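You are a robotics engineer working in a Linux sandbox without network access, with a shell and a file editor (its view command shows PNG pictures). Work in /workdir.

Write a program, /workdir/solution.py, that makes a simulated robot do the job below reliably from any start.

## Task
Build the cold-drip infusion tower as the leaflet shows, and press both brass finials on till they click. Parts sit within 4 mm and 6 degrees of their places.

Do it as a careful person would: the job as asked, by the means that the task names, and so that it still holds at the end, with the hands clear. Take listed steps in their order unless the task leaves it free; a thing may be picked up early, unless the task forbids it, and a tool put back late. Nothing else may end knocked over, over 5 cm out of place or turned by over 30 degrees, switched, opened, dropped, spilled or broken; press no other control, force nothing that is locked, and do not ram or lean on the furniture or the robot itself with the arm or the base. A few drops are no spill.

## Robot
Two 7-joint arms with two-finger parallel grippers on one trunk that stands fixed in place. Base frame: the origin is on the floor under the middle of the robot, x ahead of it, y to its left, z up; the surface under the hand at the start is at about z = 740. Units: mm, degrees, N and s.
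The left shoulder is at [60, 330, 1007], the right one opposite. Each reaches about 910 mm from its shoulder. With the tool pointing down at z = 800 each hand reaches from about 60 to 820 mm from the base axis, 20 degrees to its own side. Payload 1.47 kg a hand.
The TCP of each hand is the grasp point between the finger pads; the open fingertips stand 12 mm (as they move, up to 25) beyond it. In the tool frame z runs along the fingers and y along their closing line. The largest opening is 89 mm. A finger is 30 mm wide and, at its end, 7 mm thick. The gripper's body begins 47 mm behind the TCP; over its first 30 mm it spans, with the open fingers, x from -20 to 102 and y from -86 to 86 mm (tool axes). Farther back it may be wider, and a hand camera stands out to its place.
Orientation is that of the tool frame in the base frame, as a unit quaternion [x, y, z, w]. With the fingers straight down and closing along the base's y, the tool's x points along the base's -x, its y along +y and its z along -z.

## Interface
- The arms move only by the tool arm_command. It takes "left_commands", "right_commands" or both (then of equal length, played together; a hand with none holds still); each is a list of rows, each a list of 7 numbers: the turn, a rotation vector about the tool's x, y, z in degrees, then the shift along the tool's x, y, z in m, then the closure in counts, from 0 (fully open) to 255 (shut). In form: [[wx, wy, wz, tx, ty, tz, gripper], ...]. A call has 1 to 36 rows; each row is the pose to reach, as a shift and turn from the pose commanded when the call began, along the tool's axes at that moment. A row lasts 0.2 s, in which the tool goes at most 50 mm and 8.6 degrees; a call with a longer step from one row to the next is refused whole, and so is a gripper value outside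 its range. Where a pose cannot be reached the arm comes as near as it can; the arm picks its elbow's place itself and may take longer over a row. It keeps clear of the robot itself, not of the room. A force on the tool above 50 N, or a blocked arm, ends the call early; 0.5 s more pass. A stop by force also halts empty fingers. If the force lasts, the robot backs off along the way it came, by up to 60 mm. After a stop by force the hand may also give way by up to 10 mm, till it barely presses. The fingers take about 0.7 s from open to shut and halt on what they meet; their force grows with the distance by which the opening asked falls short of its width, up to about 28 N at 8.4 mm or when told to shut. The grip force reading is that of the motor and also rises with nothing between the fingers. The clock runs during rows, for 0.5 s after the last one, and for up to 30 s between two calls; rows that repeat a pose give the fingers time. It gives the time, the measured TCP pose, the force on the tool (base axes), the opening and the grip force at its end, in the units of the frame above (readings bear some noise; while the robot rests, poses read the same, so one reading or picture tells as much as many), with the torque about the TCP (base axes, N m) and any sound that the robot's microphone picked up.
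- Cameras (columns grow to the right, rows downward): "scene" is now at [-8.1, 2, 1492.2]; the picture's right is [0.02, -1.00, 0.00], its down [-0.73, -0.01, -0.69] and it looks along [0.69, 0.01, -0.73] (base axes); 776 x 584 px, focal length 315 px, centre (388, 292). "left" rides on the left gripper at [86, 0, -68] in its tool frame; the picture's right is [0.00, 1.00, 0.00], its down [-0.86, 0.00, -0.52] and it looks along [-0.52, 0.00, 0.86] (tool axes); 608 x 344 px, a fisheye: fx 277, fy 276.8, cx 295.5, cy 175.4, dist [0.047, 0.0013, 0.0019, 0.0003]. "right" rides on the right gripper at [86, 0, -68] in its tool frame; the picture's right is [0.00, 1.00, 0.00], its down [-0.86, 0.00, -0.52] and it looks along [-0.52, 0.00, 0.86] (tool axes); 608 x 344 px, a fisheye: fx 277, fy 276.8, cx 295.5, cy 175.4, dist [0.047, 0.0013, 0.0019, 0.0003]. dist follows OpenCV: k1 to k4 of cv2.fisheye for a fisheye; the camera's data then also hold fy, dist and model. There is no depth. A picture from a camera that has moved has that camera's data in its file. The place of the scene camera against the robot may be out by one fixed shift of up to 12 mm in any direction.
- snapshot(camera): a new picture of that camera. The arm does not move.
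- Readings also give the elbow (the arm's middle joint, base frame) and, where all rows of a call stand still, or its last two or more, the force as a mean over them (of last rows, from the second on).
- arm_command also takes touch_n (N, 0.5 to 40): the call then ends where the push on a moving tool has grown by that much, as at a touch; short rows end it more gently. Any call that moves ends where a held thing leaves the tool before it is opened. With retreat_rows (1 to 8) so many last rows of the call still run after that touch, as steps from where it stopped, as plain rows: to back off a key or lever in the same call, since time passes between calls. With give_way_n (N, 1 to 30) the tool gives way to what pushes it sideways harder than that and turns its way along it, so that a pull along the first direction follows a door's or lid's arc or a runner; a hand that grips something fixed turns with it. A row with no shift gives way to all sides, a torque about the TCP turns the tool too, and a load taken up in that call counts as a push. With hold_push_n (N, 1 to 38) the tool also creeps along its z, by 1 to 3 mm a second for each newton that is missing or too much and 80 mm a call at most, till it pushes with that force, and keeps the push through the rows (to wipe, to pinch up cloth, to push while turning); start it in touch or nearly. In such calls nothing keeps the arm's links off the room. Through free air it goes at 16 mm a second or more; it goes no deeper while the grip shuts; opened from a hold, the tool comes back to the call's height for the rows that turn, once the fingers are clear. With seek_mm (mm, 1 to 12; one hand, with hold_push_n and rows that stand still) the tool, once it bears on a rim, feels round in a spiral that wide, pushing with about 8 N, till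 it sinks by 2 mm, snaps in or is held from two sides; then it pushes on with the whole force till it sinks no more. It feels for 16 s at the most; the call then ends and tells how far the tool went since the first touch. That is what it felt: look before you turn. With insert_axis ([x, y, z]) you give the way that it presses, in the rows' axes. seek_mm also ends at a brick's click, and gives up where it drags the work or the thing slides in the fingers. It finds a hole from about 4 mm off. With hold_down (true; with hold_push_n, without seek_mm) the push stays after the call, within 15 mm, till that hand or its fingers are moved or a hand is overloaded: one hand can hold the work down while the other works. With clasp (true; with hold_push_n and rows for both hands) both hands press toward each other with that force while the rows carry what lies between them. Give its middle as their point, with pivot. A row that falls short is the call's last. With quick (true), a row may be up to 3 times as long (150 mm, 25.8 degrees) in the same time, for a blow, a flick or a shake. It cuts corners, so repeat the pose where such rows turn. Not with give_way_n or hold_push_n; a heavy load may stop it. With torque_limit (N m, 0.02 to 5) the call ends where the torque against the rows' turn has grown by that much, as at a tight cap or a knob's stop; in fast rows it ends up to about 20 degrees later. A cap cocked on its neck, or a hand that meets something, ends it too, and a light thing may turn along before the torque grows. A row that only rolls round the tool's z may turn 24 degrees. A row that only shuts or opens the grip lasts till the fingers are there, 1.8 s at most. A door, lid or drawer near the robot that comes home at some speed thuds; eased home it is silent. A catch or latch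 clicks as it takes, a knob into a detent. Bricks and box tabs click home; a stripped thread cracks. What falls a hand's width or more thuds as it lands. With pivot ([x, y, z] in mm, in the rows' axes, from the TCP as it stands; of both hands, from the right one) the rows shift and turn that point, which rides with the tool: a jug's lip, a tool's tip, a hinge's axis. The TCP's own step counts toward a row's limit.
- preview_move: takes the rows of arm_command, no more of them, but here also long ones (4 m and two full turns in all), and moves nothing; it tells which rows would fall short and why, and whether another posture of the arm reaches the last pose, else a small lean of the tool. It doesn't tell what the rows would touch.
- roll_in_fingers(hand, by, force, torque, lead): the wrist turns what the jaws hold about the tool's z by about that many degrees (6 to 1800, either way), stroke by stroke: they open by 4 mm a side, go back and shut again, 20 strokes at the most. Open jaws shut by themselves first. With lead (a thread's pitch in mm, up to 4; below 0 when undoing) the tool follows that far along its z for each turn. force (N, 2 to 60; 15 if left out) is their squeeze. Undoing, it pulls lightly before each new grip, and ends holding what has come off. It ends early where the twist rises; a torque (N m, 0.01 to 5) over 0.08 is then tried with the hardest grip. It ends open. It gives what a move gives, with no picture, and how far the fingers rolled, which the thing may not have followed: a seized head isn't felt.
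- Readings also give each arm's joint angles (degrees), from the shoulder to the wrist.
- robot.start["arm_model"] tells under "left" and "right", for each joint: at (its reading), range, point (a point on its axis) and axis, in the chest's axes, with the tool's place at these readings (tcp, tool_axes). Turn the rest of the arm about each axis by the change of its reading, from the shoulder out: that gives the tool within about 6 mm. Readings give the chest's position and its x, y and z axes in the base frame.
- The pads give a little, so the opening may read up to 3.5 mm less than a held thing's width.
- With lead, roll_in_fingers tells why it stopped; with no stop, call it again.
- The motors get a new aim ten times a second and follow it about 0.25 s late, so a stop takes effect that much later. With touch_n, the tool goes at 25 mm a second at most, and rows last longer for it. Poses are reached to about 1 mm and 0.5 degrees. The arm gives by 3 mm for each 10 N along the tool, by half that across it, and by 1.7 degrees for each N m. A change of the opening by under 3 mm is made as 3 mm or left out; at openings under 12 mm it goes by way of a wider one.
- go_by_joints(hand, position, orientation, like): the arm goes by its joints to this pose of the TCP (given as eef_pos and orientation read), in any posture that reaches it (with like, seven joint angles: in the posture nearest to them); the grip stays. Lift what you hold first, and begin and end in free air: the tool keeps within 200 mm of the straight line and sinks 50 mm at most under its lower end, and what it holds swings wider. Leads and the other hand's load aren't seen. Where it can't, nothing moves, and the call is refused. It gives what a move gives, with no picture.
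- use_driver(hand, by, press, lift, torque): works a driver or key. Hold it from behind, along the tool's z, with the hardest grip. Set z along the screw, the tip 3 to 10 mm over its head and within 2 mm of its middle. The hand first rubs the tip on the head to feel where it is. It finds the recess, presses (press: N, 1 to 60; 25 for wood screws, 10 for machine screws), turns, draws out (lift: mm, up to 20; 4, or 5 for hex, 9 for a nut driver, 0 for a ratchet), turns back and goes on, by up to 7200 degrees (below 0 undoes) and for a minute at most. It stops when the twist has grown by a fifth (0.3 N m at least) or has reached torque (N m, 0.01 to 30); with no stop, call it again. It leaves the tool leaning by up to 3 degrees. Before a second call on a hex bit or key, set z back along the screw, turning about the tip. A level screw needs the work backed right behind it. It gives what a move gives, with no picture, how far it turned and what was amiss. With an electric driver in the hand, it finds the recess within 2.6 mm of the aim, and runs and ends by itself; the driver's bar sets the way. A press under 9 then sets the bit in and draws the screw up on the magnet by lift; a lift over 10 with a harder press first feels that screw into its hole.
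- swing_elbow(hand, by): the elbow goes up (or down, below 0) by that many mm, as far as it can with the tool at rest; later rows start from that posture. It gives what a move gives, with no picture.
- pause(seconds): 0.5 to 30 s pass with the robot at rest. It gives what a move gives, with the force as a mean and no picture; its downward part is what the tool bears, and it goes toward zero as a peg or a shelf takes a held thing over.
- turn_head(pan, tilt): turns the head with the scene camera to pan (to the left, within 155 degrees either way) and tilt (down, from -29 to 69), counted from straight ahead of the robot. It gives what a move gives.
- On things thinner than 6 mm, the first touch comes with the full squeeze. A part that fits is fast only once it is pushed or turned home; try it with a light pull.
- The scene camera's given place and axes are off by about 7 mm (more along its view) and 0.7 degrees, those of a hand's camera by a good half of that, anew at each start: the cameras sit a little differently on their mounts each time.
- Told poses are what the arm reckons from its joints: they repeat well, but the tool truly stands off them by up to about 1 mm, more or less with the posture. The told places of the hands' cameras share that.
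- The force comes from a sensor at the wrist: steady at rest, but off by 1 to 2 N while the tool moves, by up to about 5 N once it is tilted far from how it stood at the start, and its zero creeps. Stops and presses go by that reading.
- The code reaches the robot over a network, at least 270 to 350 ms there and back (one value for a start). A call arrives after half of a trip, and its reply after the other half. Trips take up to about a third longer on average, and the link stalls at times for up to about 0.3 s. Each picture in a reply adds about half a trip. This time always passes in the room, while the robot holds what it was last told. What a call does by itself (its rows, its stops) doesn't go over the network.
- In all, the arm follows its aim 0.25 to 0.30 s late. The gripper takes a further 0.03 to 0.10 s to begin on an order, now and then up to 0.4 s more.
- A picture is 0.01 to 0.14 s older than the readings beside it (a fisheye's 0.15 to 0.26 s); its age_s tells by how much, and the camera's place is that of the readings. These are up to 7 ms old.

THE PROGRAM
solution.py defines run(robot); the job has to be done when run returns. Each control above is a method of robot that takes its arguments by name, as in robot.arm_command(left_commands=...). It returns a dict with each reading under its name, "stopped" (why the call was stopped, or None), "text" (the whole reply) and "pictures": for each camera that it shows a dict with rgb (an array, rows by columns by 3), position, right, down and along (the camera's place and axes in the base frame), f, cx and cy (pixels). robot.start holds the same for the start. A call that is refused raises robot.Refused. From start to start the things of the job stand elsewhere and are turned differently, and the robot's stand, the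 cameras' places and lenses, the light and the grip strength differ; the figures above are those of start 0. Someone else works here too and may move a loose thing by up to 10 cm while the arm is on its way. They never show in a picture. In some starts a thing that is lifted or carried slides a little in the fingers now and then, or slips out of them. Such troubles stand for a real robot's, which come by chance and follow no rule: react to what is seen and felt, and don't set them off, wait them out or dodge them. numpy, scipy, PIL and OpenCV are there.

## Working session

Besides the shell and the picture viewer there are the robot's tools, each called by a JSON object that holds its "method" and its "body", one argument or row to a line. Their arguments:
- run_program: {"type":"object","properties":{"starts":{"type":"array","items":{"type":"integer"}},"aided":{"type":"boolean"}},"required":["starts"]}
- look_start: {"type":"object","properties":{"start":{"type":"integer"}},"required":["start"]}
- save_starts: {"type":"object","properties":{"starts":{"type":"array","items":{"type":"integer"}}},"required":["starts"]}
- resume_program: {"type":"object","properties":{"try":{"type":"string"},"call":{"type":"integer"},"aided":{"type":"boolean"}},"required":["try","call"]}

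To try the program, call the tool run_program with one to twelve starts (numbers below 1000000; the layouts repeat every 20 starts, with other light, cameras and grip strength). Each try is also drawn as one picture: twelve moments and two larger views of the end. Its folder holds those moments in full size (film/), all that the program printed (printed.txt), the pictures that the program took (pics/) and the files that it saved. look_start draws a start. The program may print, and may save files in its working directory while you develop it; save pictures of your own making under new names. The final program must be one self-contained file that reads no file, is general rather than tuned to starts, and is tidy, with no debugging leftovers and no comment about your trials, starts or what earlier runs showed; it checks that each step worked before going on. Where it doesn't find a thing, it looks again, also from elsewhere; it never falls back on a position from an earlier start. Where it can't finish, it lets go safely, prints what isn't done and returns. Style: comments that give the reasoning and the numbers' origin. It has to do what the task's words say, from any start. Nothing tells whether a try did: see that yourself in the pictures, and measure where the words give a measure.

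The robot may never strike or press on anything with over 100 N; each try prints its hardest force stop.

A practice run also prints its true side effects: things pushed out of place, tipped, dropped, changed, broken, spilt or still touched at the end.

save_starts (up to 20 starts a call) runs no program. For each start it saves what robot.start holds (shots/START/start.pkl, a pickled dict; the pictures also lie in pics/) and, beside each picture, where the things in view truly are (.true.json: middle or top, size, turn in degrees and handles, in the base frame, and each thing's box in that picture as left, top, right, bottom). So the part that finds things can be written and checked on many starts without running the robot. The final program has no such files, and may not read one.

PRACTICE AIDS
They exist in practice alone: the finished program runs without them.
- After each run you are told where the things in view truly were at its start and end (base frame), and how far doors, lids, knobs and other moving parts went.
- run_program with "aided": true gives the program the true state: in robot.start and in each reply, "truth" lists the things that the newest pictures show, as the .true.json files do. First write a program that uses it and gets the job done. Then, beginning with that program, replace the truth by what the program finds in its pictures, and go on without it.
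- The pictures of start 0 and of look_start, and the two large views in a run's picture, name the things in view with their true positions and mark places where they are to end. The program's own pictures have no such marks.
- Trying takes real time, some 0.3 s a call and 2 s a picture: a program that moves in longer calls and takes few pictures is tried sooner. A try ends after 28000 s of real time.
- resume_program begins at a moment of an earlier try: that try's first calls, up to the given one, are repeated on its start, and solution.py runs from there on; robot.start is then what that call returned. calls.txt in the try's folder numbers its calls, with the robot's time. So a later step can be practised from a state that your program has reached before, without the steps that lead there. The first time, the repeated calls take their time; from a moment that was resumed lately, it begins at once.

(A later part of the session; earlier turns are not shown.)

```bash
cd /workdir && cat src/a_base.py src/b_arm.py src/c_shapes.py
```

```text
"""Builds the cold-drip infusion tower.

The hand cameras survey the table and are calibrated on the tower's base. Each
part is then found by its colours, measured by its edges, picked up with a grasp
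that suits both ends of its way, measured again in the fingers, set down by feel
and checked. Units: mm, degrees, N. Poses are 4x4 matrices in the base frame.
"""
import copy
import itertools
from collections import namedtuple

import cv2
import numpy as np
from scipy import ndimage
from scipy.sparse.csgraph import dijkstra
from scipy.spatial import cKDTree
from scipy.spatial.transform import Rotation

TABLE = 740.0  # height of the work surface, from the task
X, Y, Z = np.eye(3)
SIDE = {"left": 1, "right": -1}  # sign of y on each hand's own side


class Trouble(Exception):
    """A step went wrong in a way that a new look and a new attempt may mend."""


# ------------------------------------------------------------------ geometry

def shift(vector):
    pose = np.eye(4)
    pose[:3, 3] = vector
    return pose


def turn(vector):
    """Rotation about the origin by a rotation vector in degrees."""
    pose = np.eye(4)
    pose[:3, :3] = cv2.Rodrigues(np.radians(np.asarray(vector, float)))[0]
    return pose


def apply(pose, points):
    """Points carried by a pose; a stack of poses gives a stack of point sets."""
    return points @ np.swapaxes(pose[..., :3, :3], -1, -2) + pose[..., None, :3, 3]


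def inverse(pose):
    return np.linalg.inv(pose)


def norm(vectors):
    return np.linalg.norm(vectors, axis=-1)


def unit(vectors):
    return vectors / np.maximum(norm(vectors), 1e-9)[..., None]


def angle(a, b):
    return np.degrees(np.arccos(np.clip(np.sum(unit(a) * unit(b), axis=-1), -1, 1)))


def difference(a, b):
    """Pose b as seen from pose a: rotation vector in degrees, and shift."""
    step = inverse(a) @ b
    return Rotation.from_matrix(step[..., :3, :3]).as_rotvec(degrees=True), step[..., :3, 3]


def tool_pose(position, yaw, tilt=0.0):
    """Fingers down with the camera towards `yaw`, their tips swung `tilt` to that side."""
    return shift(position) @ turn(yaw * Z) @ turn(-tilt * Y) @ turn(180 * X)


def thin_out(points, cell):
    """Indices of one point in each cube of the given size."""
    return np.unique(np.round(points / cell), axis=0, return_index=True)[1]


def upright_along(axis):
    """The least rotation that takes the z axis to the given direction."""
    return turn(unit(np.cross(Z, axis) + 1e-8 * X) * angle(Z, axis))


# ------------------------------------------------------------------ the arms

def fingertip(width):
    """How far the fingertips stand beyond the TCP.

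    The fingers swing on 55 mm links; this gives the task's 12 mm when they are
    open and about 25 mm when they are nearly shut.
    """
    return np.sqrt(55 ** 2 - (width / 2 - 9) ** 2) - 30


def hand_spheres(width):
    """Spheres (x, y, z, radius) in the tool frame that cover a hand at this opening."""
    tip, half = fingertip(width), width / 2
    # A finger is 30 wide, 7 thick at its end and 13.5 behind that; its links bulge 41 out.
    finger = [(x, half + 3.5, tip - 3.5, 4) for x in (-11.5, -4, 4, 11.5)]
    finger += [(x, half + 7, tip - back, 7) for x in (-9, 0, 9) for back in (14, 25, 36)]
    finger += [(x, half + out, tip - back, r) for x in (-6, 6) for out, back, r in ((14, 48, 14), (26, 64, 16))]
    finger += [(0, half / 2 + 26, -72, 22)]
    body = [(0, -22, -72, 25), (0, 0, -72, 25), (0, 22, -72, 25), (0, -12, -108, 39), (0, 12, -108, 39),
            (0, 0, -145, 45), (0, 0, -190, 50), (97, 0, -68, 31), (62, 0, -98, 24)]
    return np.array([(x, s * y, z, r) for x, y, z, r in finger for s in (1, -1)] + body)


class Arm:
    """One arm: its kinematics, from the robot's own model, and its movements."""

    # Joint bounds for planning. The third joint is held so that the elbow leans a little
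    # inwards, away from any wall. The others stay clear of their stops, and of the straight
    # elbow and wrist, where rows could only be followed by a swing of the elbow.
    LOW = np.array([-120, -75, 10, 38, -140, 8, -160])
    HIGH = np.array([120, 100, 10, 165, 140, 150, 160])

    def __init__(self, robot, name):
        self.robot, self.name = robot, name
        self.reading = robot.start
        self.closure = 0
        self.load = None  # the part in the fingers,
        self.hold, self.grip = None, None  # how it is held, and its pose in the tool frame
        self.pulled = None  # the way in which its weight pulled when it was lifted, in the tool frame
        self.bumped = False  # whether it has met something since then
        self.clicks = 0  # how many have been heard during this arm's moves
        self.doubts = []  # postures at which something went wrong, to be shunned in the next attempt
        model = robot.start["arm_model"][name]
        chest = shift(robot.start["chest position"])
        chest[:3, :3] = np.transpose(robot.start["chest axes"])
        self.zero = np.array(model["at"], float)
        self.pivots = apply(chest, np.array(model["point"], float))
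        self.axes = unit(np.array(model["axis"]) @ chest[:3, :3].T)
        tool = shift(model["tcp"])
        tool[:3, :3] = Rotation.from_matrix(np.transpose(model["tool_axes"])).as_matrix()
        self.tool = chest @ tool

    def read(self, what):
        return np.array(self.reading[f"{self.name}_{what}"], float)

    @property
    def pose(self):
        pose = shift(self.read("eef_pos"))
        pose[:3, :3] = Rotation.from_quat(self.read("orientation")).as_matrix()
        return pose

    @property
    def joints(self):
        return self.read("joint angles")

    @property
    def width(self):
        return float(self.read("width"))

    def forward(self, joints):
        """Tool poses, and each joint's pivot and axis, for rows of joint angles."""
        angles = np.radians(np.atleast_2d(joints) - self.zero)
        chain = np.tile(np.eye(4), (len(angles), 1, 1))
        pivots, axes = [], []
        for pivot, axis, a in zip(self.pivots, self.axes, angles.T):
            pivots.append(chain[:, :3, :3] @ pivot + chain[:, :3, 3])
            axes.append(chain[:, :3, :3] @ axis)
            cross = np.zeros((4, 4))
            cross[:3, :3] = np.cross(np.eye(3), axis)
            cross[:3, 3] = np.cross(pivot, axis)
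            chain = chain @ (np.eye(4) + np.sin(a)[:, None, None] * cross
                             + (1 - np.cos(a))[:, None, None] * (cross @ cross))
        return chain @ self.tool, np.stack(pivots, 1), np.stack(axes, 1)

    def solve(self, poses, seeds=None):
        """Joint angles for a stack of tool poses, and which of them are reached."""
        if seeds is None:
            # Arm turned towards the wrist, and the hand rolled to its heading.
            wrist = poses[:, :3, 3] - 200 * poses[:, :3, 2] - self.pivots[0]
            azimuth = np.degrees(np.arctan2(wrist[:, 1], wrist[:, 0]))
            heading = np.degrees(np.arctan2(poses[:, 1, 0] + poses[:, 0, 1], poses[:, 0, 0] - poses[:, 1, 1]))
            sign = np.sign(self.axes[0, 2])
            seeds = np.tile([0.0, 5, 0, 105, 0, 70, 0], (len(poses), 1))
            seeds[:, 0] = sign * azimuth
            seeds[:, 6] = sign * ((azimuth - heading + 180) % 360 - 180)
        joints = np.clip(np.broadcast_to(seeds, (len(poses), 7)), self.LOW, self.HIGH)
        miss = np.full(len(poses), np.inf)
        for _ in range(40):
            busy = miss > 0.2
            if not busy.any():
                break
            tool, pivots, axes = self.forward(joints[busy])
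            spin = Rotation.from_matrix(poses[busy, :3, :3] @ np.swapaxes(tool[:, :3, :3], 1, 2))
            # A turn counts as the shift that it gives at the end of a 200 mm lever.
            error = np.hstack([poses[busy, :3, 3] - tool[:, :3, 3], 200 * spin.as_rotvec()])
            rates = np.concatenate([np.cross(axes, tool[:, None, :3, 3] - pivots), 200 * axes], 2)
            rates[:, 2] = 0
            damped = np.swapaxes(rates, 1, 2) @ rates + 60 * np.eye(6)
            step = np.degrees(rates @ np.linalg.solve(damped, error[..., None]))[..., 0]
            step *= 25 / np.maximum(abs(step).max(1, keepdims=True), 25)
            joints[busy] = np.clip(joints[busy] + step, self.LOW, self.HIGH)
            miss[busy] = norm(error)
        return joints, miss < 1

    def link_spheres(self, joints):
        """Centres and radii of spheres round the wrist, the forearm and the elbow.

        The joint housings stand out sideways, 115 mm at the elbow.
        """
        tool, pivots, _ = self.forward(joints)
        elbow, wrist = pivots[:, 3], pivots[:, 5]
        centres = [tool[:, :3, 3] - 240 * tool[:, :3, 2]]
        centres += [wrist + (elbow - wrist) * k for k in (0, 0.25, 0.5, 0.75, 1)]
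        return np.stack(centres, 1), np.array([65.0, 75, 75, 85, 105, 120])

    def take(self, reply, touch=False):
        """Keeps a call's readings, and returns whether it ended at a touch that was asked for."""
        self.reading = reply
        sounds = reply["text"].partition("heard")[2].partition("\n")[0]
        self.clicks += "snap" in sounds or "click" in sounds
        if self.load and self.width < 3:
            name, self.load.pose, self.load = self.load.shape.name, None, None
            raise Trouble(f"the {name} has slipped out of the fingers")
        self.bumped |= bool(reply["stopped"])
        if reply["stopped"] and not touch:
            if self.load:
                self.take(self.robot.pause(seconds=1), touch=True)  # if the load is gone, the fingers shut meanwhile
            raise Trouble(f"the {self.name} arm was {reply['stopped']}")
        return bool(reply["stopped"])

    def command(self, poses, **options):
        """Sends tool poses as rows."""
        turns, shifts = difference(self.pose, np.array(poses))
        rows = [[*w, *(t / 1000), self.closure] for w, t in zip(turns.tolist(), shifts)]
        return self.take(self.robot.arm_command(**{f"{self.name}_commands": rows}, **options), "touch_n" in options)

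    def line(self, goal, step=12.0, **options):
        """Moves straight to a pose, `step` mm a row, and lets the tool settle there."""
        start = self.pose
        spin, move = difference(start, goal)
        count = int(min(33, np.ceil(max(norm(move) / step, norm(spin) / 5, 1e-6))))
        poses = [start @ shift(move * k) @ turn(spin * k) for k in np.arange(1, count + 1) / count]
        return self.command(poses + [goal], **options)

    def swing(self, joints, pose=None, splits=3):
        """Goes to a posture by the joints, each turning evenly from where it stands."""
        poses = self.forward(np.linspace(self.joints, joints, 20))[0]
        pose, points = poses[-1] if pose is None else pose, poses[:, :3, 3]
        # The robot refuses a move that bows out by 200 mm or dips by 50; its halves do less.
        bow = norm(np.cross(points - points[0], unit(points[-1] - points[0]))).max()
        dip = points[[0, -1], 2].min() - points[:, 2].min()
        halve = splits and (bow > 160 or dip > 35)
        try:
            if not halve:
                self.take(self.robot.go_by_joints(
                    hand=self.name, position=pose[:3, 3].tolist(), like=joints.tolist(),
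                    orientation=Rotation.from_matrix(pose[:3, :3]).as_quat().tolist()))
        except self.robot.Refused:
            halve = splits > 0
            if not halve:
                self.line(pose)  # rows may pass nearer to the robot itself, and so short a piece is almost straight
        if halve:
            self.swing((self.joints + joints) / 2, None, splits - 1)
            self.swing(joints, pose, splits - 1)
        if norm(self.pose[:3, 3] - pose[:3, 3]) > 10:
            raise Trouble(f"the {self.name} arm did not arrive")

    def set_width(self, width):
        """Opens or shuts the fingers; the 255 counts span the 89 mm evenly."""
        self.closure = int(np.clip(round((89 - width) / 89 * 255), 0, 255))
        self.command([self.pose] * 3)

# ------------------------------------------------------------------ the parts' shapes
# Each shape is a few simple pieces round the z axis, with z = 0 at its foot. A piece
# tells what lies inside it, which edges it shows to an eye, and points on its skin.

def ring(radius, z, spacing):
    """Points on a circle round the z axis, and their tangents."""
    a = np.linspace(0, 2 * np.pi, max(8, int(2 * np.pi * radius / spacing)), endpoint=False)
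    return (np.column_stack([radius * np.cos(a), radius * np.sin(a), np.full(len(a), z)]),
            np.column_stack([-np.sin(a), np.cos(a), 0 * a]))


class Round:
    """A cylinder, cone or tube from height z0 to z1."""

    def __init__(self, material, z0, z1, r0, r1=None, bore=0.0, rims=(0, 1)):
        self.material, self.bore, self.rims = material, bore, rims
        self.z, self.r = (z0, z1), (r0, r0 if r1 is None else r1)

    def depth(self, points):
        radius, z = np.hypot(points[..., 0], points[..., 1]), points[..., 2]
        depth = np.minimum(np.interp(z, self.z, self.r) - radius, np.minimum(z - self.z[0], self.z[1] - z))
        return np.minimum(depth, radius - self.bore) if self.bore else depth

    def edges(self, eye, spacing):
        edges, slope = [], (self.r[1] - self.r[0]) / (self.z[1] - self.z[0])
        for end, radius in [(end, r) for end in self.rims for r in (self.r[end], self.bore) if r]:
            points, tangents = ring(radius, self.z[end], spacing)
            # Of a rim that is seen through glass, only the near side shows.
            shown = np.sum((unit(points * [1, 1, 0]) - slope * Z) * (eye - points), axis=1) > 0
            shown |= self.material != "glass" or (eye[2] > self.z[end]) == end
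            edges.append((points[shown], tangents[shown]))
        # The two lines along which the sight grazes the side.
        graze = (self.r[0] + slope * (eye[2] - self.z[0])) / max(np.hypot(eye[0], eye[1]), 1e-6)
        if abs(graze) < 1:
            z = np.arange(self.z[0] + spacing / 2, self.z[1], spacing)
            for a in np.arctan2(eye[1], eye[0]) + np.arccos(graze) * np.array([1, -1]):
                out = np.array([np.cos(a), np.sin(a), 0])
                edges.append((np.outer(np.interp(z, self.z, self.r), out) + np.outer(z, Z),
                              np.tile(unit(slope * out + Z), (len(z), 1))))
        return edges

    def skin(self):
        heights = np.linspace(*self.z, int((self.z[1] - self.z[0]) / 4) + 2)
        rings = [(np.interp(z, self.z, self.r), z) for z in heights]
        if self.material != "glass":
            rings += [(r, z) for z, top in zip(self.z, self.r) for r in np.arange(top - 3, self.bore, -4)]
        return np.vstack([ring(r, z, 4)[0] for r, z in rings])


class Ball:
    def __init__(self, material, z, radius):
        self.material, self.centre, self.radius = material, z * Z, radius

    def depth(self, points):
        return self.radius - norm(points - self.centre)

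    def edges(self, eye, spacing):
        sight = eye - self.centre
        ahead = self.radius ** 2 / norm(sight)
        points, tangents = ring(np.sqrt(max(self.radius ** 2 - ahead ** 2, 1)), ahead, spacing)
        facing = upright_along(sight)[:3, :3]
        return [(points @ facing.T + self.centre, tangents @ facing.T)]

    def skin(self):
        return np.vstack([ring(self.radius * np.sin(a), self.radius * np.cos(a), 4)[0]
                          for a in np.linspace(0.2, np.pi - 0.2, 9)]) + self.centre


class Plate:
    """A flat piece; `inside` gives how far points (x, y) lie within its outline."""

    def __init__(self, material, thickness, inside, rims=(0, 1)):
        self.material, self.thickness, self.inside, self.rims = material, thickness, inside, rims
        grid = np.mgrid[-110.1:110:0.5, -70.1:70:0.5].reshape(2, -1).T
        near = grid[abs(inside(grid)) < 0.25]
        inward = np.column_stack([inside(near + d) - inside(near - d) for d in np.eye(2) / 100])
        self.outline = np.pad(near - unit(inward) * inside(near)[:, None], ((0, 0), (0, 1)))
        self.tangents = np.cross(Z, np.pad(unit(inward), ((0, 0), (0, 1))))

    def depth(self, points):
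        return np.minimum(self.inside(points[..., :2]), np.minimum(points[..., 2], self.thickness - points[..., 2]))

    def edges(self, eye, spacing):
        some = thin_out(self.outline, spacing)
        return [(self.outline[some] + end * self.thickness * Z, self.tangents[some]) for end in self.rims]

    def skin(self):
        face = np.mgrid[-110:110:4.0, -70:70:4.0, 0:1].reshape(3, -1).T
        face = face[self.inside(face[:, :2]) > 0]
        rim = self.outline[thin_out(self.outline, 4)]
        return np.vstack([face, face + self.thickness * Z] + [rim + z * Z for z in np.linspace(0, self.thickness, 4)])


POST_PITCH = 64.0  # from the tower's middle to each post


def slab(xy, length, width, corner):
    beyond = abs(xy) - [length / 2 - corner, width / 2 - corner]
    return corner - norm(np.maximum(beyond, 0)) - np.minimum(beyond.max(-1), 0)


def holes(xy, middle, post):
    return np.minimum(norm(xy) - middle, norm(abs(xy) - [POST_PITCH, 0]) - post)


class Shape:
    """`racked` is the foot's height in its holder; `tilts` are the ways it can lie on the table."""

    def __init__(self, name, pieces, tilts=(0,), racked=None):
        self.name, self.pieces, self.tilts, self.racked = name, pieces, tilts, racked
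        skins = [piece.skin() for piece in pieces]
        self.skin = np.vstack(skins)
        self.materials = np.concatenate([[p.material] * len(s) for p, s in zip(pieces, skins)])
        self.height = self.skin[:, 2].max()
        self.centre = self.height / 2 * Z
        self.size = norm(self.skin - self.centre).max()
        self.flat = isinstance(pieces[0], Plate)
        self.glassy = "glass" in self.materials
        box = np.mgrid[tuple(slice(low, high, 3.5) for low, high in zip(self.skin.min(0), self.skin.max(0)))]
        self.core = box.reshape(3, -1).T[self.depth(box.reshape(3, -1).T) > 1]

    def resting_poses(self, astray=False):
        """Each way it can rest, with its centre over the origin.

        A part that has gone astray leans on something, or lies on the base or a holder.
        """
        poses = [] if self.racked is None or astray else [shift((TABLE + self.racked) * Z)]
        ways = [(tilt, 28 * astray) for tilt in self.tilts]
        if astray:
            ways += [(tilt, 0) for tilt in ((10, 20, 35) if self.flat else range(15, 180, 15))]
        for tilt, floor in ways:
            pose = turn(tilt * Y) @ shift(-self.centre)
            pose = shift((TABLE + floor - apply(pose, self.skin)[:, 2].min()) * Z) @ pose
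            # Headings lie so close that no end of it is more than about 8 mm out, nor a thin collar 3 mm.
            span = 360 if tilt % 180 else 180 if self.flat else 1
            fine = self.size > 60 or self.glassy and not astray
            poses += [turn(yaw * Z) @ pose for yaw in range(0, span, 10 if fine else 20)]
        return poses

    def depth(self, points):
        return np.max([piece.depth(points) for piece in self.pieces], axis=0)

    def hides(self, points):
        """Which points lie inside an opaque piece."""
        inside = np.zeros(points.shape[:-1], bool)
        near = norm(points - self.centre) < self.size
        for piece in self.pieces:
            if piece.material != "glass":
                inside[near] |= piece.depth(points[near]) > 0.15
        return inside


def post_head(shoulder, top):
    """A post's upper end: the collar that carries a shelf, and the chamfered pin."""
    return [Round("dark", shoulder - 16, shoulder - 12, 9.2, 10.9, rims=()),
            Round("dark", shoulder - 12, shoulder, 10.8, rims=(1,)),
            Round("brass", shoulder, top - 1.5, 6), Round("brass", top - 1.5, top, 6, 4.7, rims=(1,))]


# The sizes were measured on the parts. Rims that show no clear edge are left out.
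BASE = Shape("base", [
    Plate("red", 26, lambda xy: np.minimum(slab(xy, 190, 120, 12), holes(xy, 29.3, 6.3)), rims=(1,))])
SHELF = Shape("ring shelf", [
    Plate("red", 12, lambda xy: np.minimum(np.maximum(slab(xy, 159, 31, 15.5), 38 - norm(xy)), holes(xy, 27, 6.5)))])
LONG_POST = Shape("long post", [
    Round("brass", 0, 16, 6, rims=()), Round("dark", 16, 28, 10.8, rims=(0,)), Round("dark", 28, 32, 10.6, 9, rims=()),
    Round("dark", 32, 122, 9, rims=()), *post_head(138, 165)], tilts=(90,), racked=10)
SHORT_POST = Shape("short post", [
    Round("brass", 0, 18, 10.9), Round("dark", 18, 21, 10.8, 9, rims=()), Round("dark", 21, 56, 9, rims=()),
    *post_head(72, 95)], tilts=(0, 90), racked=14)
FINIAL = Shape("finial", [
    Round("brass", 0, 0.5, 10.7, bore=6.5, rims=(0,)), Round("brass", 0.5, 13.5, 10.7, rims=(1,)),
    Ball("brass", 21.8, 11.45)], tilts=(0, 89))
FLASK = Shape("catch flask", [
    Round("glass", 0, 1, 27, 28.2, rims=()), Round("glass", 1, 37, 28.2, rims=(0,)),
    Round("glass", 5.7, 6.7, 25.2, rims=(0,)),  # its inner floor, the brightest edge in a shadow
    Round("glass", 37, 54, 28.2, 18.8, rims=()), Round("glass", 54, 62, 18.8, rims=()),
    Round("glass", 62, 65.7, 19, 20.7, rims=(1,))], tilts=(0, 90, 180))
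CHAMBER = Shape("infusion chamber", [
    Round("glass", 0, 14, 3.5, 6, rims=()), Round("glass", 14, 96, 25.9, rims=(1,)),
    Round("brass", 72, 77, 30.5, bore=26)], tilts=(85, 98, 180), racked=20)
RESERVOIR = Shape("drip reservoir", [
    Round("valve", 0, 25.5, 5.4, rims=(1,)), Round("glass", 25.5, 89.5, 25.8, rims=(1,)),
    Round("brass", 47.3, 52.6, 30.3, bore=25.8)], tilts=(0, 77, 98, 180))
FILTER = Shape("steel filter", [
    Round("steel", 0, 5, 22), Round("steel", 5, 73, 2.1, rims=()), Round("black", 73, 84.5, 6.8),
    Round("black", 84.5, 86, 6.8, 5.3, rims=())], tilts=(0, 100))
LID = Shape("wooden lid", [
    Round("red", 0, 7, 21.5), Round("red", 7, 12, 27.3), Round("dark", 12, 25.5, 7, 9.3, rims=()),
    Round("dark", 25.5, 27.3, 9.3, 8.4, rims=(1,))], tilts=(0, 140, 180))


class Thing:
    """A part and where it is believed to be; the pose is None while it is lost."""

    def __init__(self, shape, pose=None, astray=False):
        self.shape, self.pose, self.astray = shape, pose, astray
        self.slides = 0  # how often it has slid in the fingers

    @property
    def centre(self):
        return apply(self.pose, self.shape.centre)[0]

    @property
    def top(self):
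        return apply(self.pose, self.shape.height * Z)[0]

    @property
    def skin(self):
        return apply(self.pose, self.shape.skin)

    def depth(self, points):
        return self.shape.depth(apply(inverse(self.pose), points))

    def overlaps(self, other):
        """Whether the two would have to share some room."""
        return (norm(self.centre - other.centre) < self.shape.size + other.shape.size
                and any((a.depth(apply(b.pose, b.shape.core)) > 0).mean() > 0.04 for a, b in ((self, other), (other, self))))

    @property
    def lean(self):
        return angle(self.pose[:3, 2], Z)
```

```bash
cd /workdir && cat src/d_view.py src/f_plan.py
```

```text
# ------------------------------------------------------------------ pictures

class Camera:
    """What is learnt about one hand camera: how it truly sits, and its colour cast."""

    def __init__(self):
        self.correction = np.eye(4)
        self.cast = np.zeros(2)


# Straight stretches of a wide-open finger's outline, as its own camera sees it: their ends in the tool frame.
FINGER_OUTLINE = np.array([[[-10, 44.5, 10.5], [10, 44.5, 10.5]], [[-14, 44.5, -15], [-14, 44.5, 6]],
                           [[15, 47, 10.5], [15, 50.5, 10.5]], [[15, 53, -10], [15, 53, -23]]])


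class View:
    """One picture of a hand camera, with the hand's pose and opening at the time."""

    def __init__(self, picture, camera, tool, width):
        self.picture, self.camera, self.tool = picture, camera, tool
        self.told = shift(picture["position"])
        self.told[:3, :3] = Rotation.from_matrix(
            np.column_stack([picture["right"], picture["down"], picture["along"]])).as_matrix()
        self.rgb = cv2.GaussianBlur(picture["rgb"].astype(np.float32), (0, 0), 0.7)
        # Blind are the black corners outside the lens's circle, and the hand's own fingers.
        rows, columns = np.indices(self.rgb.shape[:2])
        self.clear = (np.hypot(columns - picture["cx"], rows - picture["cy"]) < 1.14 * picture["f"]).astype(np.uint8)
        tip, half = fingertip(width), width / 2
        for side in (1, -1):
            for box in ([(-15, 15), (0, 7.5), (0, 44)], [(-15, 15), (0, 14), (7, 44)],
                        [(-15, 15), (2, 25), (36, 75)], [(-15, 15), (10, 43), (50, 85)]):
                corners = np.array([(x, side * (half + y), tip - z) for x, y, z in itertools.product(*box)])
                outline = cv2.convexHull(self.project(apply(tool, corners)).round().astype(np.int32))
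                cv2.fillConvexPoly(self.clear, outline, 0)
        self.clear = cv2.erode(self.clear, np.ones((7, 7)), borderValue=0)

    @property
    def pose(self):
        return self.told @ self.camera.correction

    @property
    def eye(self):
        return self.pose[:3, 3]

    def project(self, points):
        """Pixel of each point, by OpenCV's fisheye model."""
        pose, lens = self.pose, self.picture
        x, y, z = np.moveaxis((points - pose[:3, 3]) @ pose[:3, :3], -1, 0)
        out = np.hypot(x, y) + 1e-9
        off = np.minimum(np.arctan2(out, z), 1.5)
        scale = off * np.polyval([*lens["dist"][::-1], 1], off * off) / out
        return np.stack([lens["cx"] + lens["f"] * x * scale, lens["cy"] + lens["fy"] * y * scale], -1)

    @staticmethod
    def sample(image, pixels):
        """An image's values at an array of pixels; 0 outside."""
        # OpenCV takes neither empty nor very long rows, so they are laid out 256 to a row.
        count = pixels.size // 2
        rows = np.zeros((count // 256 + 1, 256, 2), np.float32)
        rows.reshape(-1, 2)[:count] = pixels.reshape(-1, 2)
        values = cv2.remap(image, rows, None, cv2.INTER_LINEAR).reshape(-1, *image.shape[2:])
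        return values[:count].reshape(pixels.shape[:-1] + image.shape[2:])

    def sees(self, points, things):
        """Which points are in the picture and hidden by none of these things."""
        seen = self.sample(self.clear, self.project(points)) > 0
        for thing in things:
            start = apply(inverse(thing.pose), points)
            way = unit(apply(inverse(thing.pose), self.eye) - start)
            # Only the stretch of each line of sight that passes the thing is tried.
            along = np.sum((thing.shape.centre - start) * way, axis=1)
            size = thing.shape.size
            near = seen & (along > -size) & (norm(start + along[:, None] * way - thing.shape.centre) < size)
            steps = np.maximum(along[near, None] - size, 1) + np.arange(0, 2 * size, 2.5)
            seen[near] = ~thing.shape.hides(start[near, None] + steps[..., None] * way[near, None]).any(1)
        return seen

    def model_edges(self, thing, others):
        """The thing's edges that this picture should show, in the thing's own frame."""
        eye = apply(inverse(thing.pose), self.eye)[0]
        spacing = 3 * norm(eye - thing.shape.centre) / self.picture["f"]  # three pixels
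        edges = [edge for piece in thing.shape.pieces for edge in piece.edges(eye, spacing)]
        points, tangents = map(np.vstack, zip(*edges))
        seen = self.sees(apply(thing.pose, points), [thing, *others])
        return points[seen], tangents[seen]

    def finger_edges(self):
        """Points and tangents on the outlines of both open fingers, in the base frame."""
        ends = apply(self.tool, np.vstack([FINGER_OUTLINE * [1, side, 1] for side in (1, -1)]))
        return np.vstack(np.linspace(ends[:, 0], ends[:, 1], 6)), np.tile(unit(ends[:, 1] - ends[:, 0]), (6, 1))

    def find_edges(self, points, tangents, reach):
        """Looks across each model edge for the picture's edge, within about `reach` pixels.

        Returns the normals, the offsets along them, and weights from 0 to 1.
        """
        pixels = self.project(points)
        along = unit(self.project(points + tangents) - pixels)
        normals = along[:, ::-1] * [1, -1]
        steps = np.arange(-np.ceil(2.5 * reach + 1.5), 2.5 * reach + 2.5, 0.5)
        across = pixels[:, None] + steps[:, None] * normals[:, None]
        before, on, after = (self.sample(self.rgb, across + k * along[:, None]) for k in (-1, 0, 1))
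        colour = (before + on + after) / 3
        # Contrast counts against the brightness there, so that shade makes no difference.
        level = colour.mean((1, 2))[:, None] + 25
        change = norm(colour[:, 2:] - colour[:, :-2]) / level
        lengthwise = norm(after - before)[:, 2:-2] / 2 / level
        left, middle, right = change[:, :-2], change[:, 1:-1], change[:, 2:]
        offsets = steps[2:-2] + 0.25 * (right - left) / np.maximum(2 * middle - left - right, 1e-6)
        strength = np.clip((middle - 1.5 * lengthwise - 0.02) / 0.08, 0, 1) * (middle >= left) * (middle > right)
        weights = strength * np.exp(-0.5 * (offsets / reach) ** 2)
        best = np.arange(len(points)), weights.argmax(1)
        return normals, offsets[best] * (weights[best] > 0), weights[best]

    def evidence(self, thing, reach):
        """How many of a thing's edge points the picture shows, beyond the 0.3 that chance can give."""
        points, tangents = self.model_edges(thing, [])
        if not len(points):
            return 0.0
        points = apply(thing.pose, points)
        weights = self.find_edges(points, tangents @ thing.pose[:3, :3].T, reach)[2]
        # Edges that fall together count once.
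        pixels = self.project(points)
        return np.sum((weights - 0.3) / cKDTree(pixels).query_ball_point(pixels, 2.2, return_length=True))

    def rates(self, points, normals, frame):
        """Pixels that edges move along their normals as the points turn and shift in a frame."""
        pixels = self.project(points)
        push = np.column_stack([np.sum((self.project(points + axis / 10) - pixels) * normals, 1) * 10
                                for axis in frame[:3, :3].T])
        return np.hstack([np.cross(apply(inverse(frame), points), push) * np.pi / 180, push])


def twist(values):
    """The pose for three turns (degrees) and three shifts."""
    return shift(values[3:]) @ turn(values[:3])


def fit(thing, views, spread, others=(), frame=None, reach=5.0, calibrate=False):
    """Moves a thing till its edges lie on those in the pictures; returns the share that do.

    `spread` is how far it may be off to begin with: three turns and three shifts in
    `frame`, by default level axes at its centre. With `calibrate` the views' camera is
    corrected as well; the task puts its error at some 4 mm and 0.4 degrees.
    """
    frame = shift(thing.centre) if frame is None else frame
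    local = inverse(frame) @ thing.pose
    camera = views[0].camera
    firmness = 1 / np.maximum([*spread, *([0.4] * 3 + [4] * 3 if calibrate else [])], 1e-3) ** 2
    values = np.zeros(len(firmness))
    if calibrate:
        values[6:] = np.concatenate(difference(np.eye(4), camera.correction))
    schedule = [*np.geomspace(reach, 1, 7), 1, 1]
    for count, width in enumerate(schedule):
        if count % 3 == 0:
            edges = [view.model_edges(thing, others) for view in views]
        normal, pull, found = np.diag(firmness), -firmness * values, []
        for view, (points, tangents) in zip(views, edges):
            if not len(points):
                continue
            points = apply(thing.pose, points)
            normals, offsets, weights = view.find_edges(points, tangents @ thing.pose[:3, :3].T, width)
            rates = view.rates(points, normals, shift(frame[:3, :3] @ values[3:6]) @ frame)
            if calibrate:
                rates = np.hstack([rates, -view.rates(points, normals, view.pose)])
            normal += rates.T * weights @ rates
            pull += rates.T * weights @ offsets
            found.append(weights)
        if not found:
            return 0.0
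        # From afar a camera's shift looks much like a turn; the fingers, close by, tell the two apart.
        for view in views if calibrate else ():
            points, tangents = view.finger_edges()
            normals, offsets, weights = view.find_edges(points, tangents, 1.5 * width)
            rates = -view.rates(points, normals, view.pose)
            normal[6:, 6:] += rates.T * weights @ rates
            pull[6:] += rates.T * weights @ offsets
        values += np.linalg.solve(normal, pull)
        thing.pose = frame @ twist(values[:6]) @ local
        if calibrate:
            camera.correction = twist(values[6:])
    return np.concatenate(found).mean()


# ------------------------------------------------------------------ planning

ROOMY = 25.0  # clearance that a move through free air should have, and beyond which none is measured
BACK_OFF = 60.0  # how far behind a grasp, along the fingers, the hand stops to look
# The robot's mast and the two columns under its shoulders, as the hand cameras show them.
TRUNK = np.vstack([ring(radius, z, 15)[0] + [x, y, 0]
                   for x, y, radius, top in ((-85, 0, 35, 1560), (60, 330, 80, 1090), (60, -330, 80, 1090))
                   for z in np.arange(TABLE, top, 15)])
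# A resting arm is folded back over its own column, out of the other's way.
REST = np.array([-22.0, -56, 10, 112, 0, 122, 0])


class Room:
    """All that one arm must keep clear of."""

    def __init__(self, arm, other, posture, points, wall):
        self.arm, self.wall, self.tree = arm, wall, cKDTree(np.vstack([points, TRUNK]))
        self.other = self.bulk(other, posture)

    @staticmethod
    def bulk(arm, joints):
        """Centres and radii of the spheres of an arm's links, with a few for its whole hand and its shoulder."""
        centres, radii = arm.link_spheres(joints)
        tool, pivots, _ = arm.forward(joints)
        hand = apply(tool, np.array([[0, 0, -20.0], [40, 0, -90], [0, 0, -170]]))
        return np.concatenate([centres, hand, pivots[:, 1:2]], 1), np.append(radii, [70, 85, 60, 120])

    def gaps(self, centres, radii):
        """The least gap between each set of spheres and the things, or the wall."""
        gaps = np.minimum(self.wall - centres[..., 1] - radii, ROOMY)
        for group in (radii < 12, radii >= 12):
            if group.any():
                far = self.tree.query(centres[:, group], distance_upper_bound=radii[group].max() + ROOMY)[0]
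                gaps[:, group] = np.minimum(gaps[:, group], far - radii[group])
        return gaps.min(1)

    def hand_gaps(self, poses, spheres):
        """Clearance at each tool pose. Only fingers may come close to the table."""
        centres, radii = apply(poses, spheres[:, :3]), spheres[:, 3]
        return np.minimum(self.gaps(centres, radii), (centres[..., 2] - radii - TABLE)[:, radii >= 12].min(1))

    def arm_gaps(self, joints):
        """Clearance of the links at each posture. The robot wants 30 mm more between its arms."""
        centres, radii = self.bulk(self.arm, joints)
        apart = norm(centres[:, :, None] - self.other[0]) - radii[:, None] - self.other[1] - 30
        centres, radii = self.arm.link_spheres(joints)
        return np.min([self.gaps(centres, radii), apart.min((1, 2)), (centres[..., 2] - radii - TABLE).min(1)], axis=0)

    def stops(self, start, goal):
        """Postures that may serve as stops on the way between two."""
        arm, stops = self.arm, []
        # Each end and the middle, raised and drawn in towards the shoulder.
        moves = [(40, 0), (90, 0), (160, 0), (30, 70), (110, 90), (220, 60), (320, 80), (60, 160), (190, 170)]
        for joints in (start, (start + goal) / 2, goal):
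            pose = arm.forward(joints)[0][0]
            inward = unit((arm.pivots[0] - pose[:3, 3]) * [1, 1, 0])
            stops += list(arm.solve(np.array([shift(up * Z + back * inward) @ pose for up, back in moves]), joints)[0])
        # The arm folded back or held high, where the wrist can turn freely.
        wrists = [start[4:], goal[4:], [0, 70, start[6]], [0, 70, goal[6]]]
        return np.array(stops + [[j1, j2, goal[2], j4, *wrist] for j1 in (start[0], goal[0])
                                 for j2, j4 in ((-40, 120), (-15, 80)) for wrist in wrists])

    def route(self, goal, spheres):
        """Postures that lead to the goal posture, with these spheres riding on the tool."""
        arm = self.arm

        def gaps(joints):
            tools = arm.forward(joints)[0]
            above = (apply(tools, spheres[:, :3])[..., 2] - spheres[:, 3]).min(1) - TABLE
            return np.min([self.hand_gaps(tools, spheres), self.arm_gaps(joints), above], axis=0), tools[:, :3, 3]

        def shortfall(a, b):
            found, points = gaps(np.linspace(a, b, int(abs(a - b).max() / 1.5) + 3))
            # The ends may be tight, but the way has to open out from them.
            away = norm(points[:, None] - end_points)
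            wanted = np.minimum(end_gaps + away, np.maximum(end_gaps, 0) + 0.2 * away).min(1) - 2
            return max(np.max(np.minimum(wanted, ROOMY - 5) - found), 0)

        end_gaps, end_points = gaps(np.array([arm.joints, goal]))
        stops = self.stops(arm.joints, goal)
        stops = np.vstack([arm.joints, goal, stops[gaps(stops)[0] > min(*end_gaps, 10)]])
        # A leg costs its largest turn, and 30 for the stop. It is checked only once the
        # cheapest way uses it; each millimetre of clearance that it lacks then costs 60 more.
        costs, lacks = abs(stops[:, None] - stops).max(2) + 30, {}
        while True:
            onward, way = dijkstra(costs, indices=1, return_predecessors=True)[1], [0]
            while way[-1] != 1:
                way.append(onward[way[-1]])
            fresh = [leg for leg in itertools.pairwise(way) if leg not in lacks]
            if not fresh:
                break
            for a, b in fresh:
                lacks[a, b] = lacks[b, a] = shortfall(stops[a], stops[b])
                costs[a, b] = costs[b, a] = costs[a, b] + 60 * lacks[a, b]
        print("    route", arm.name, len(way) - 1, "short", [round(float(lacks[leg]), 1) for leg in itertools.pairwise(way)], "ends", end_gaps, "tried", len(lacks) // 2) if len(lacks) > 12 else 0  # dev
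        if max(lacks[leg] for leg in itertools.pairwise(way)) > 10:
            raise Trouble(f"the {arm.name} arm has no clear way")
        return stops[way[1:]]


def downward(thing):
    """The heading, round a lying part's own axis, in which the table is."""
    return np.degrees(np.arctan2(-thing.pose[2, 1], -thing.pose[2, 0]))


class Hold:
    """How a kind of part is held.

    The pads close on `width` at `height` above its foot, `depth` from the fingertips,
    and the fingers stay above `ledge`, where it is wider or sits in something. They
    are wider by `gape` on their way in, and by `slack` to let it go.
    """

    def __init__(self, width, height, depth, ledge=-np.inf, gape=20.0, slack=9.0):
        self.width, self.height, self.depth, self.ledge = width, height, depth, ledge
        self.approach, self.release = min(width + gape, 89), min(width + slack, 89)
        self.tip = fingertip(width)
        self.corners = np.array([[x, y, self.tip] for x in (15, -15) for y in (width / 2, -width / 2)])

    def choices(self, thing):
        """The (yaw, tilt) pairs, in the part's own frame, that are worth trying."""
        if thing.shape.flat:
            # Across the ring, no farther round than keeps the fingers off the shelf's arms.
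            return [(end + yaw, tilt) for end in (0, 180) for yaw in (0, 15, -15, 30, -30) for tilt in (0, 15, 30, -15, -30)]
        if thing.lean < 20:
            angles = itertools.product(range(0, 360, 15), (0, 10, 20, 30, 42, 70, -15, -30))
        elif thing.lean > 160:
            angles = itertools.product(range(0, 360, 15), (180, 165, 150, 135, 120, -165, -150, -135, -120))
        else:
            # A part that lies is taken with the jaws closing level and the hand leaning 60 degrees at most.
            angles = [(downward(thing) + 90 - 90 * side, side * tilt) for side in (1, -1) for tilt in range(0, 181, 5)
                      if abs(tilt - thing.lean) < 61]
        # The camera looks at the pads 46 degrees off the fingers; along that line a finial's ball hides its socket.
        return [(yaw, tilt) for yaw, tilt in angles if thing.shape is not FINIAL or abs(tilt - 46) > 21]

    def shallowness(self, grasp):
        """How much too near to the pads' edges the part is gripped; a slide would lose it."""
        x, _, z = apply(inverse(grasp), self.height * Z)[0]
        return round(max(self.depth - (self.tip - z), abs(x) - 5, 0), 1)

    def off_table(self, pose, grasp):
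        """The grasp, raised if need be till the fingertips are just clear of the table."""
        return shift(max(TABLE + 1.5 - apply(pose @ grasp, self.corners)[:, 2].min(), 0) * pose[2, :3]) @ grasp

    def grasp(self, pose, yaw, tilt):
        """The tool's pose in the part's own frame, for a part that rests at `pose`."""
        grasps = []
        # Leaning fingers reach lowest with one corner, so they may do better off their middle.
        for aside in (0, 4, -4, 8, -8):
            grasp = tool_pose(self.height * Z, yaw, tilt) @ shift([aside, 0, self.depth - self.tip])
            grasp = shift(max(self.ledge - apply(grasp, self.corners)[:, 2].min(), 0) * Z) @ grasp
            grasps.append(self.off_table(pose, grasp))
        return min(grasps, key=self.shallowness)


class EndHold(Hold):
    """A hold on the two ends of a lying part that has no room at its sides."""

    def choices(self, thing):
        return [(downward(thing) + 90 - 90 * side + lean, 90 * side, aside)
                for side in (1, -1) for lean in range(-45, 46, 5) for aside in (0, 7, -7)]

    def grasp(self, pose, yaw, tilt, aside=0):
        endways = tool_pose(self.height * Z, yaw, tilt) @ turn(90 * Z)
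        return self.off_table(pose, endways @ shift([aside, 0, self.depth - self.tip]))


# The filter is let go in the chamber's 48 mm mouth, where fingers opened any wider would wedge.
HOLDS = {
    FLASK: Hold(56, 24, 12, 10), LONG_POST: Hold(22, 131, 18, 30), SHORT_POST: Hold(22, 62, 18, 20),
    SHELF: Hold(76, 6, 4, 2.5), CHAMBER: Hold(52, 88, 10, 78), FILTER: Hold(14, 83.5, 6, 77.5, slack=4.5),
    FINIAL: Hold(23, 21.8, 10, 3), RESERVOIR: Hold(51, 72, 14, 55), LID: Hold(19, 23, 9, 14)}
# For parts that lie hemmed in or upside down. Most of these serve only to set the part down elsewhere.
SPARE_HOLDS = {
    FLASK: [Hold(56, 20, 12)], LONG_POST: [Hold(20, 85, 9, gape=14), Hold(20, 45, 9, gape=14)],
    SHORT_POST: [Hold(20, 35, 9, gape=14)], CHAMBER: [Hold(52, 40, 14)], FILTER: [Hold(14, 80, 5)],
    FINIAL: [Hold(23, 21.8, 10, 3, gape=11), EndHold(33, 16.6, 10, gape=11)],
    RESERVOIR: [Hold(61, 50, 14)], LID: [Hold(55, 9.5, 8, 7.5)]}


def holds_for(thing):
    """The holds to try, in order. Once a part is upside down, the usual place to hold is on the table."""
    if thing.lean < 20 or thing.shape.flat:
        return [HOLDS[thing.shape]]
    return SPARE_HOLDS[thing.shape] if thing.lean > 125 else [HOLDS[thing.shape], *SPARE_HOLDS[thing.shape]]


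def strain(joints):
    """A cost for postures near the planning bounds, where corrections have little play."""
    margin = np.delete(np.minimum(joints - Arm.LOW, Arm.HIGH - joints), 2, axis=-1)
    return np.sum(np.maximum(20 - margin, 0) + 12 * np.maximum(6 - margin, 0), axis=-1)


def rate_moves(room, chains, width):
    """First postures and costs for chains of tool poses that are joined by straight moves.

    The cost is infinite for a chain that is out of reach or would touch something.
    """
    arm, spheres = room.arm, hand_spheres(width)
    joints, fine = arm.solve(chains[:, 0])
    postures, gaps = [joints], np.full(len(chains), ROOMY)
    for before, after in itertools.pairwise(np.swapaxes(chains, 0, 1)):
        joints = postures[-1].copy()
        if fine.any():
            joints[fine], reached = arm.solve(after[fine], joints[fine])
            fine[fine] = reached & (abs(joints - postures[-1])[fine].max(1) < 35)
        for share in (0, 0.25, 0.5, 0.75, 1) if fine.any() else ():
            gaps[fine] = np.minimum(gaps[fine], room.hand_gaps(before[fine] + share * (after - before)[fine], spheres))
        postures.append(joints)
    for joints in postures if fine.any() else ():
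        gaps[fine] = np.minimum(gaps[fine], room.arm_gaps(joints[fine]) - 5)
    cost = strain(np.array(postures)).max(0) + 300 / np.maximum(gaps, 2) + 200 * np.maximum(2 - gaps, 0)
    cost += 0.1 * abs(postures[0][:, [4, 6]]).sum(1)
    cost += sum(80 * (abs(postures[0] - doubt).max(1) < 20) for doubt in arm.doubts)
    return postures[0], np.where(fine & (gaps > 0), cost, np.inf)
```

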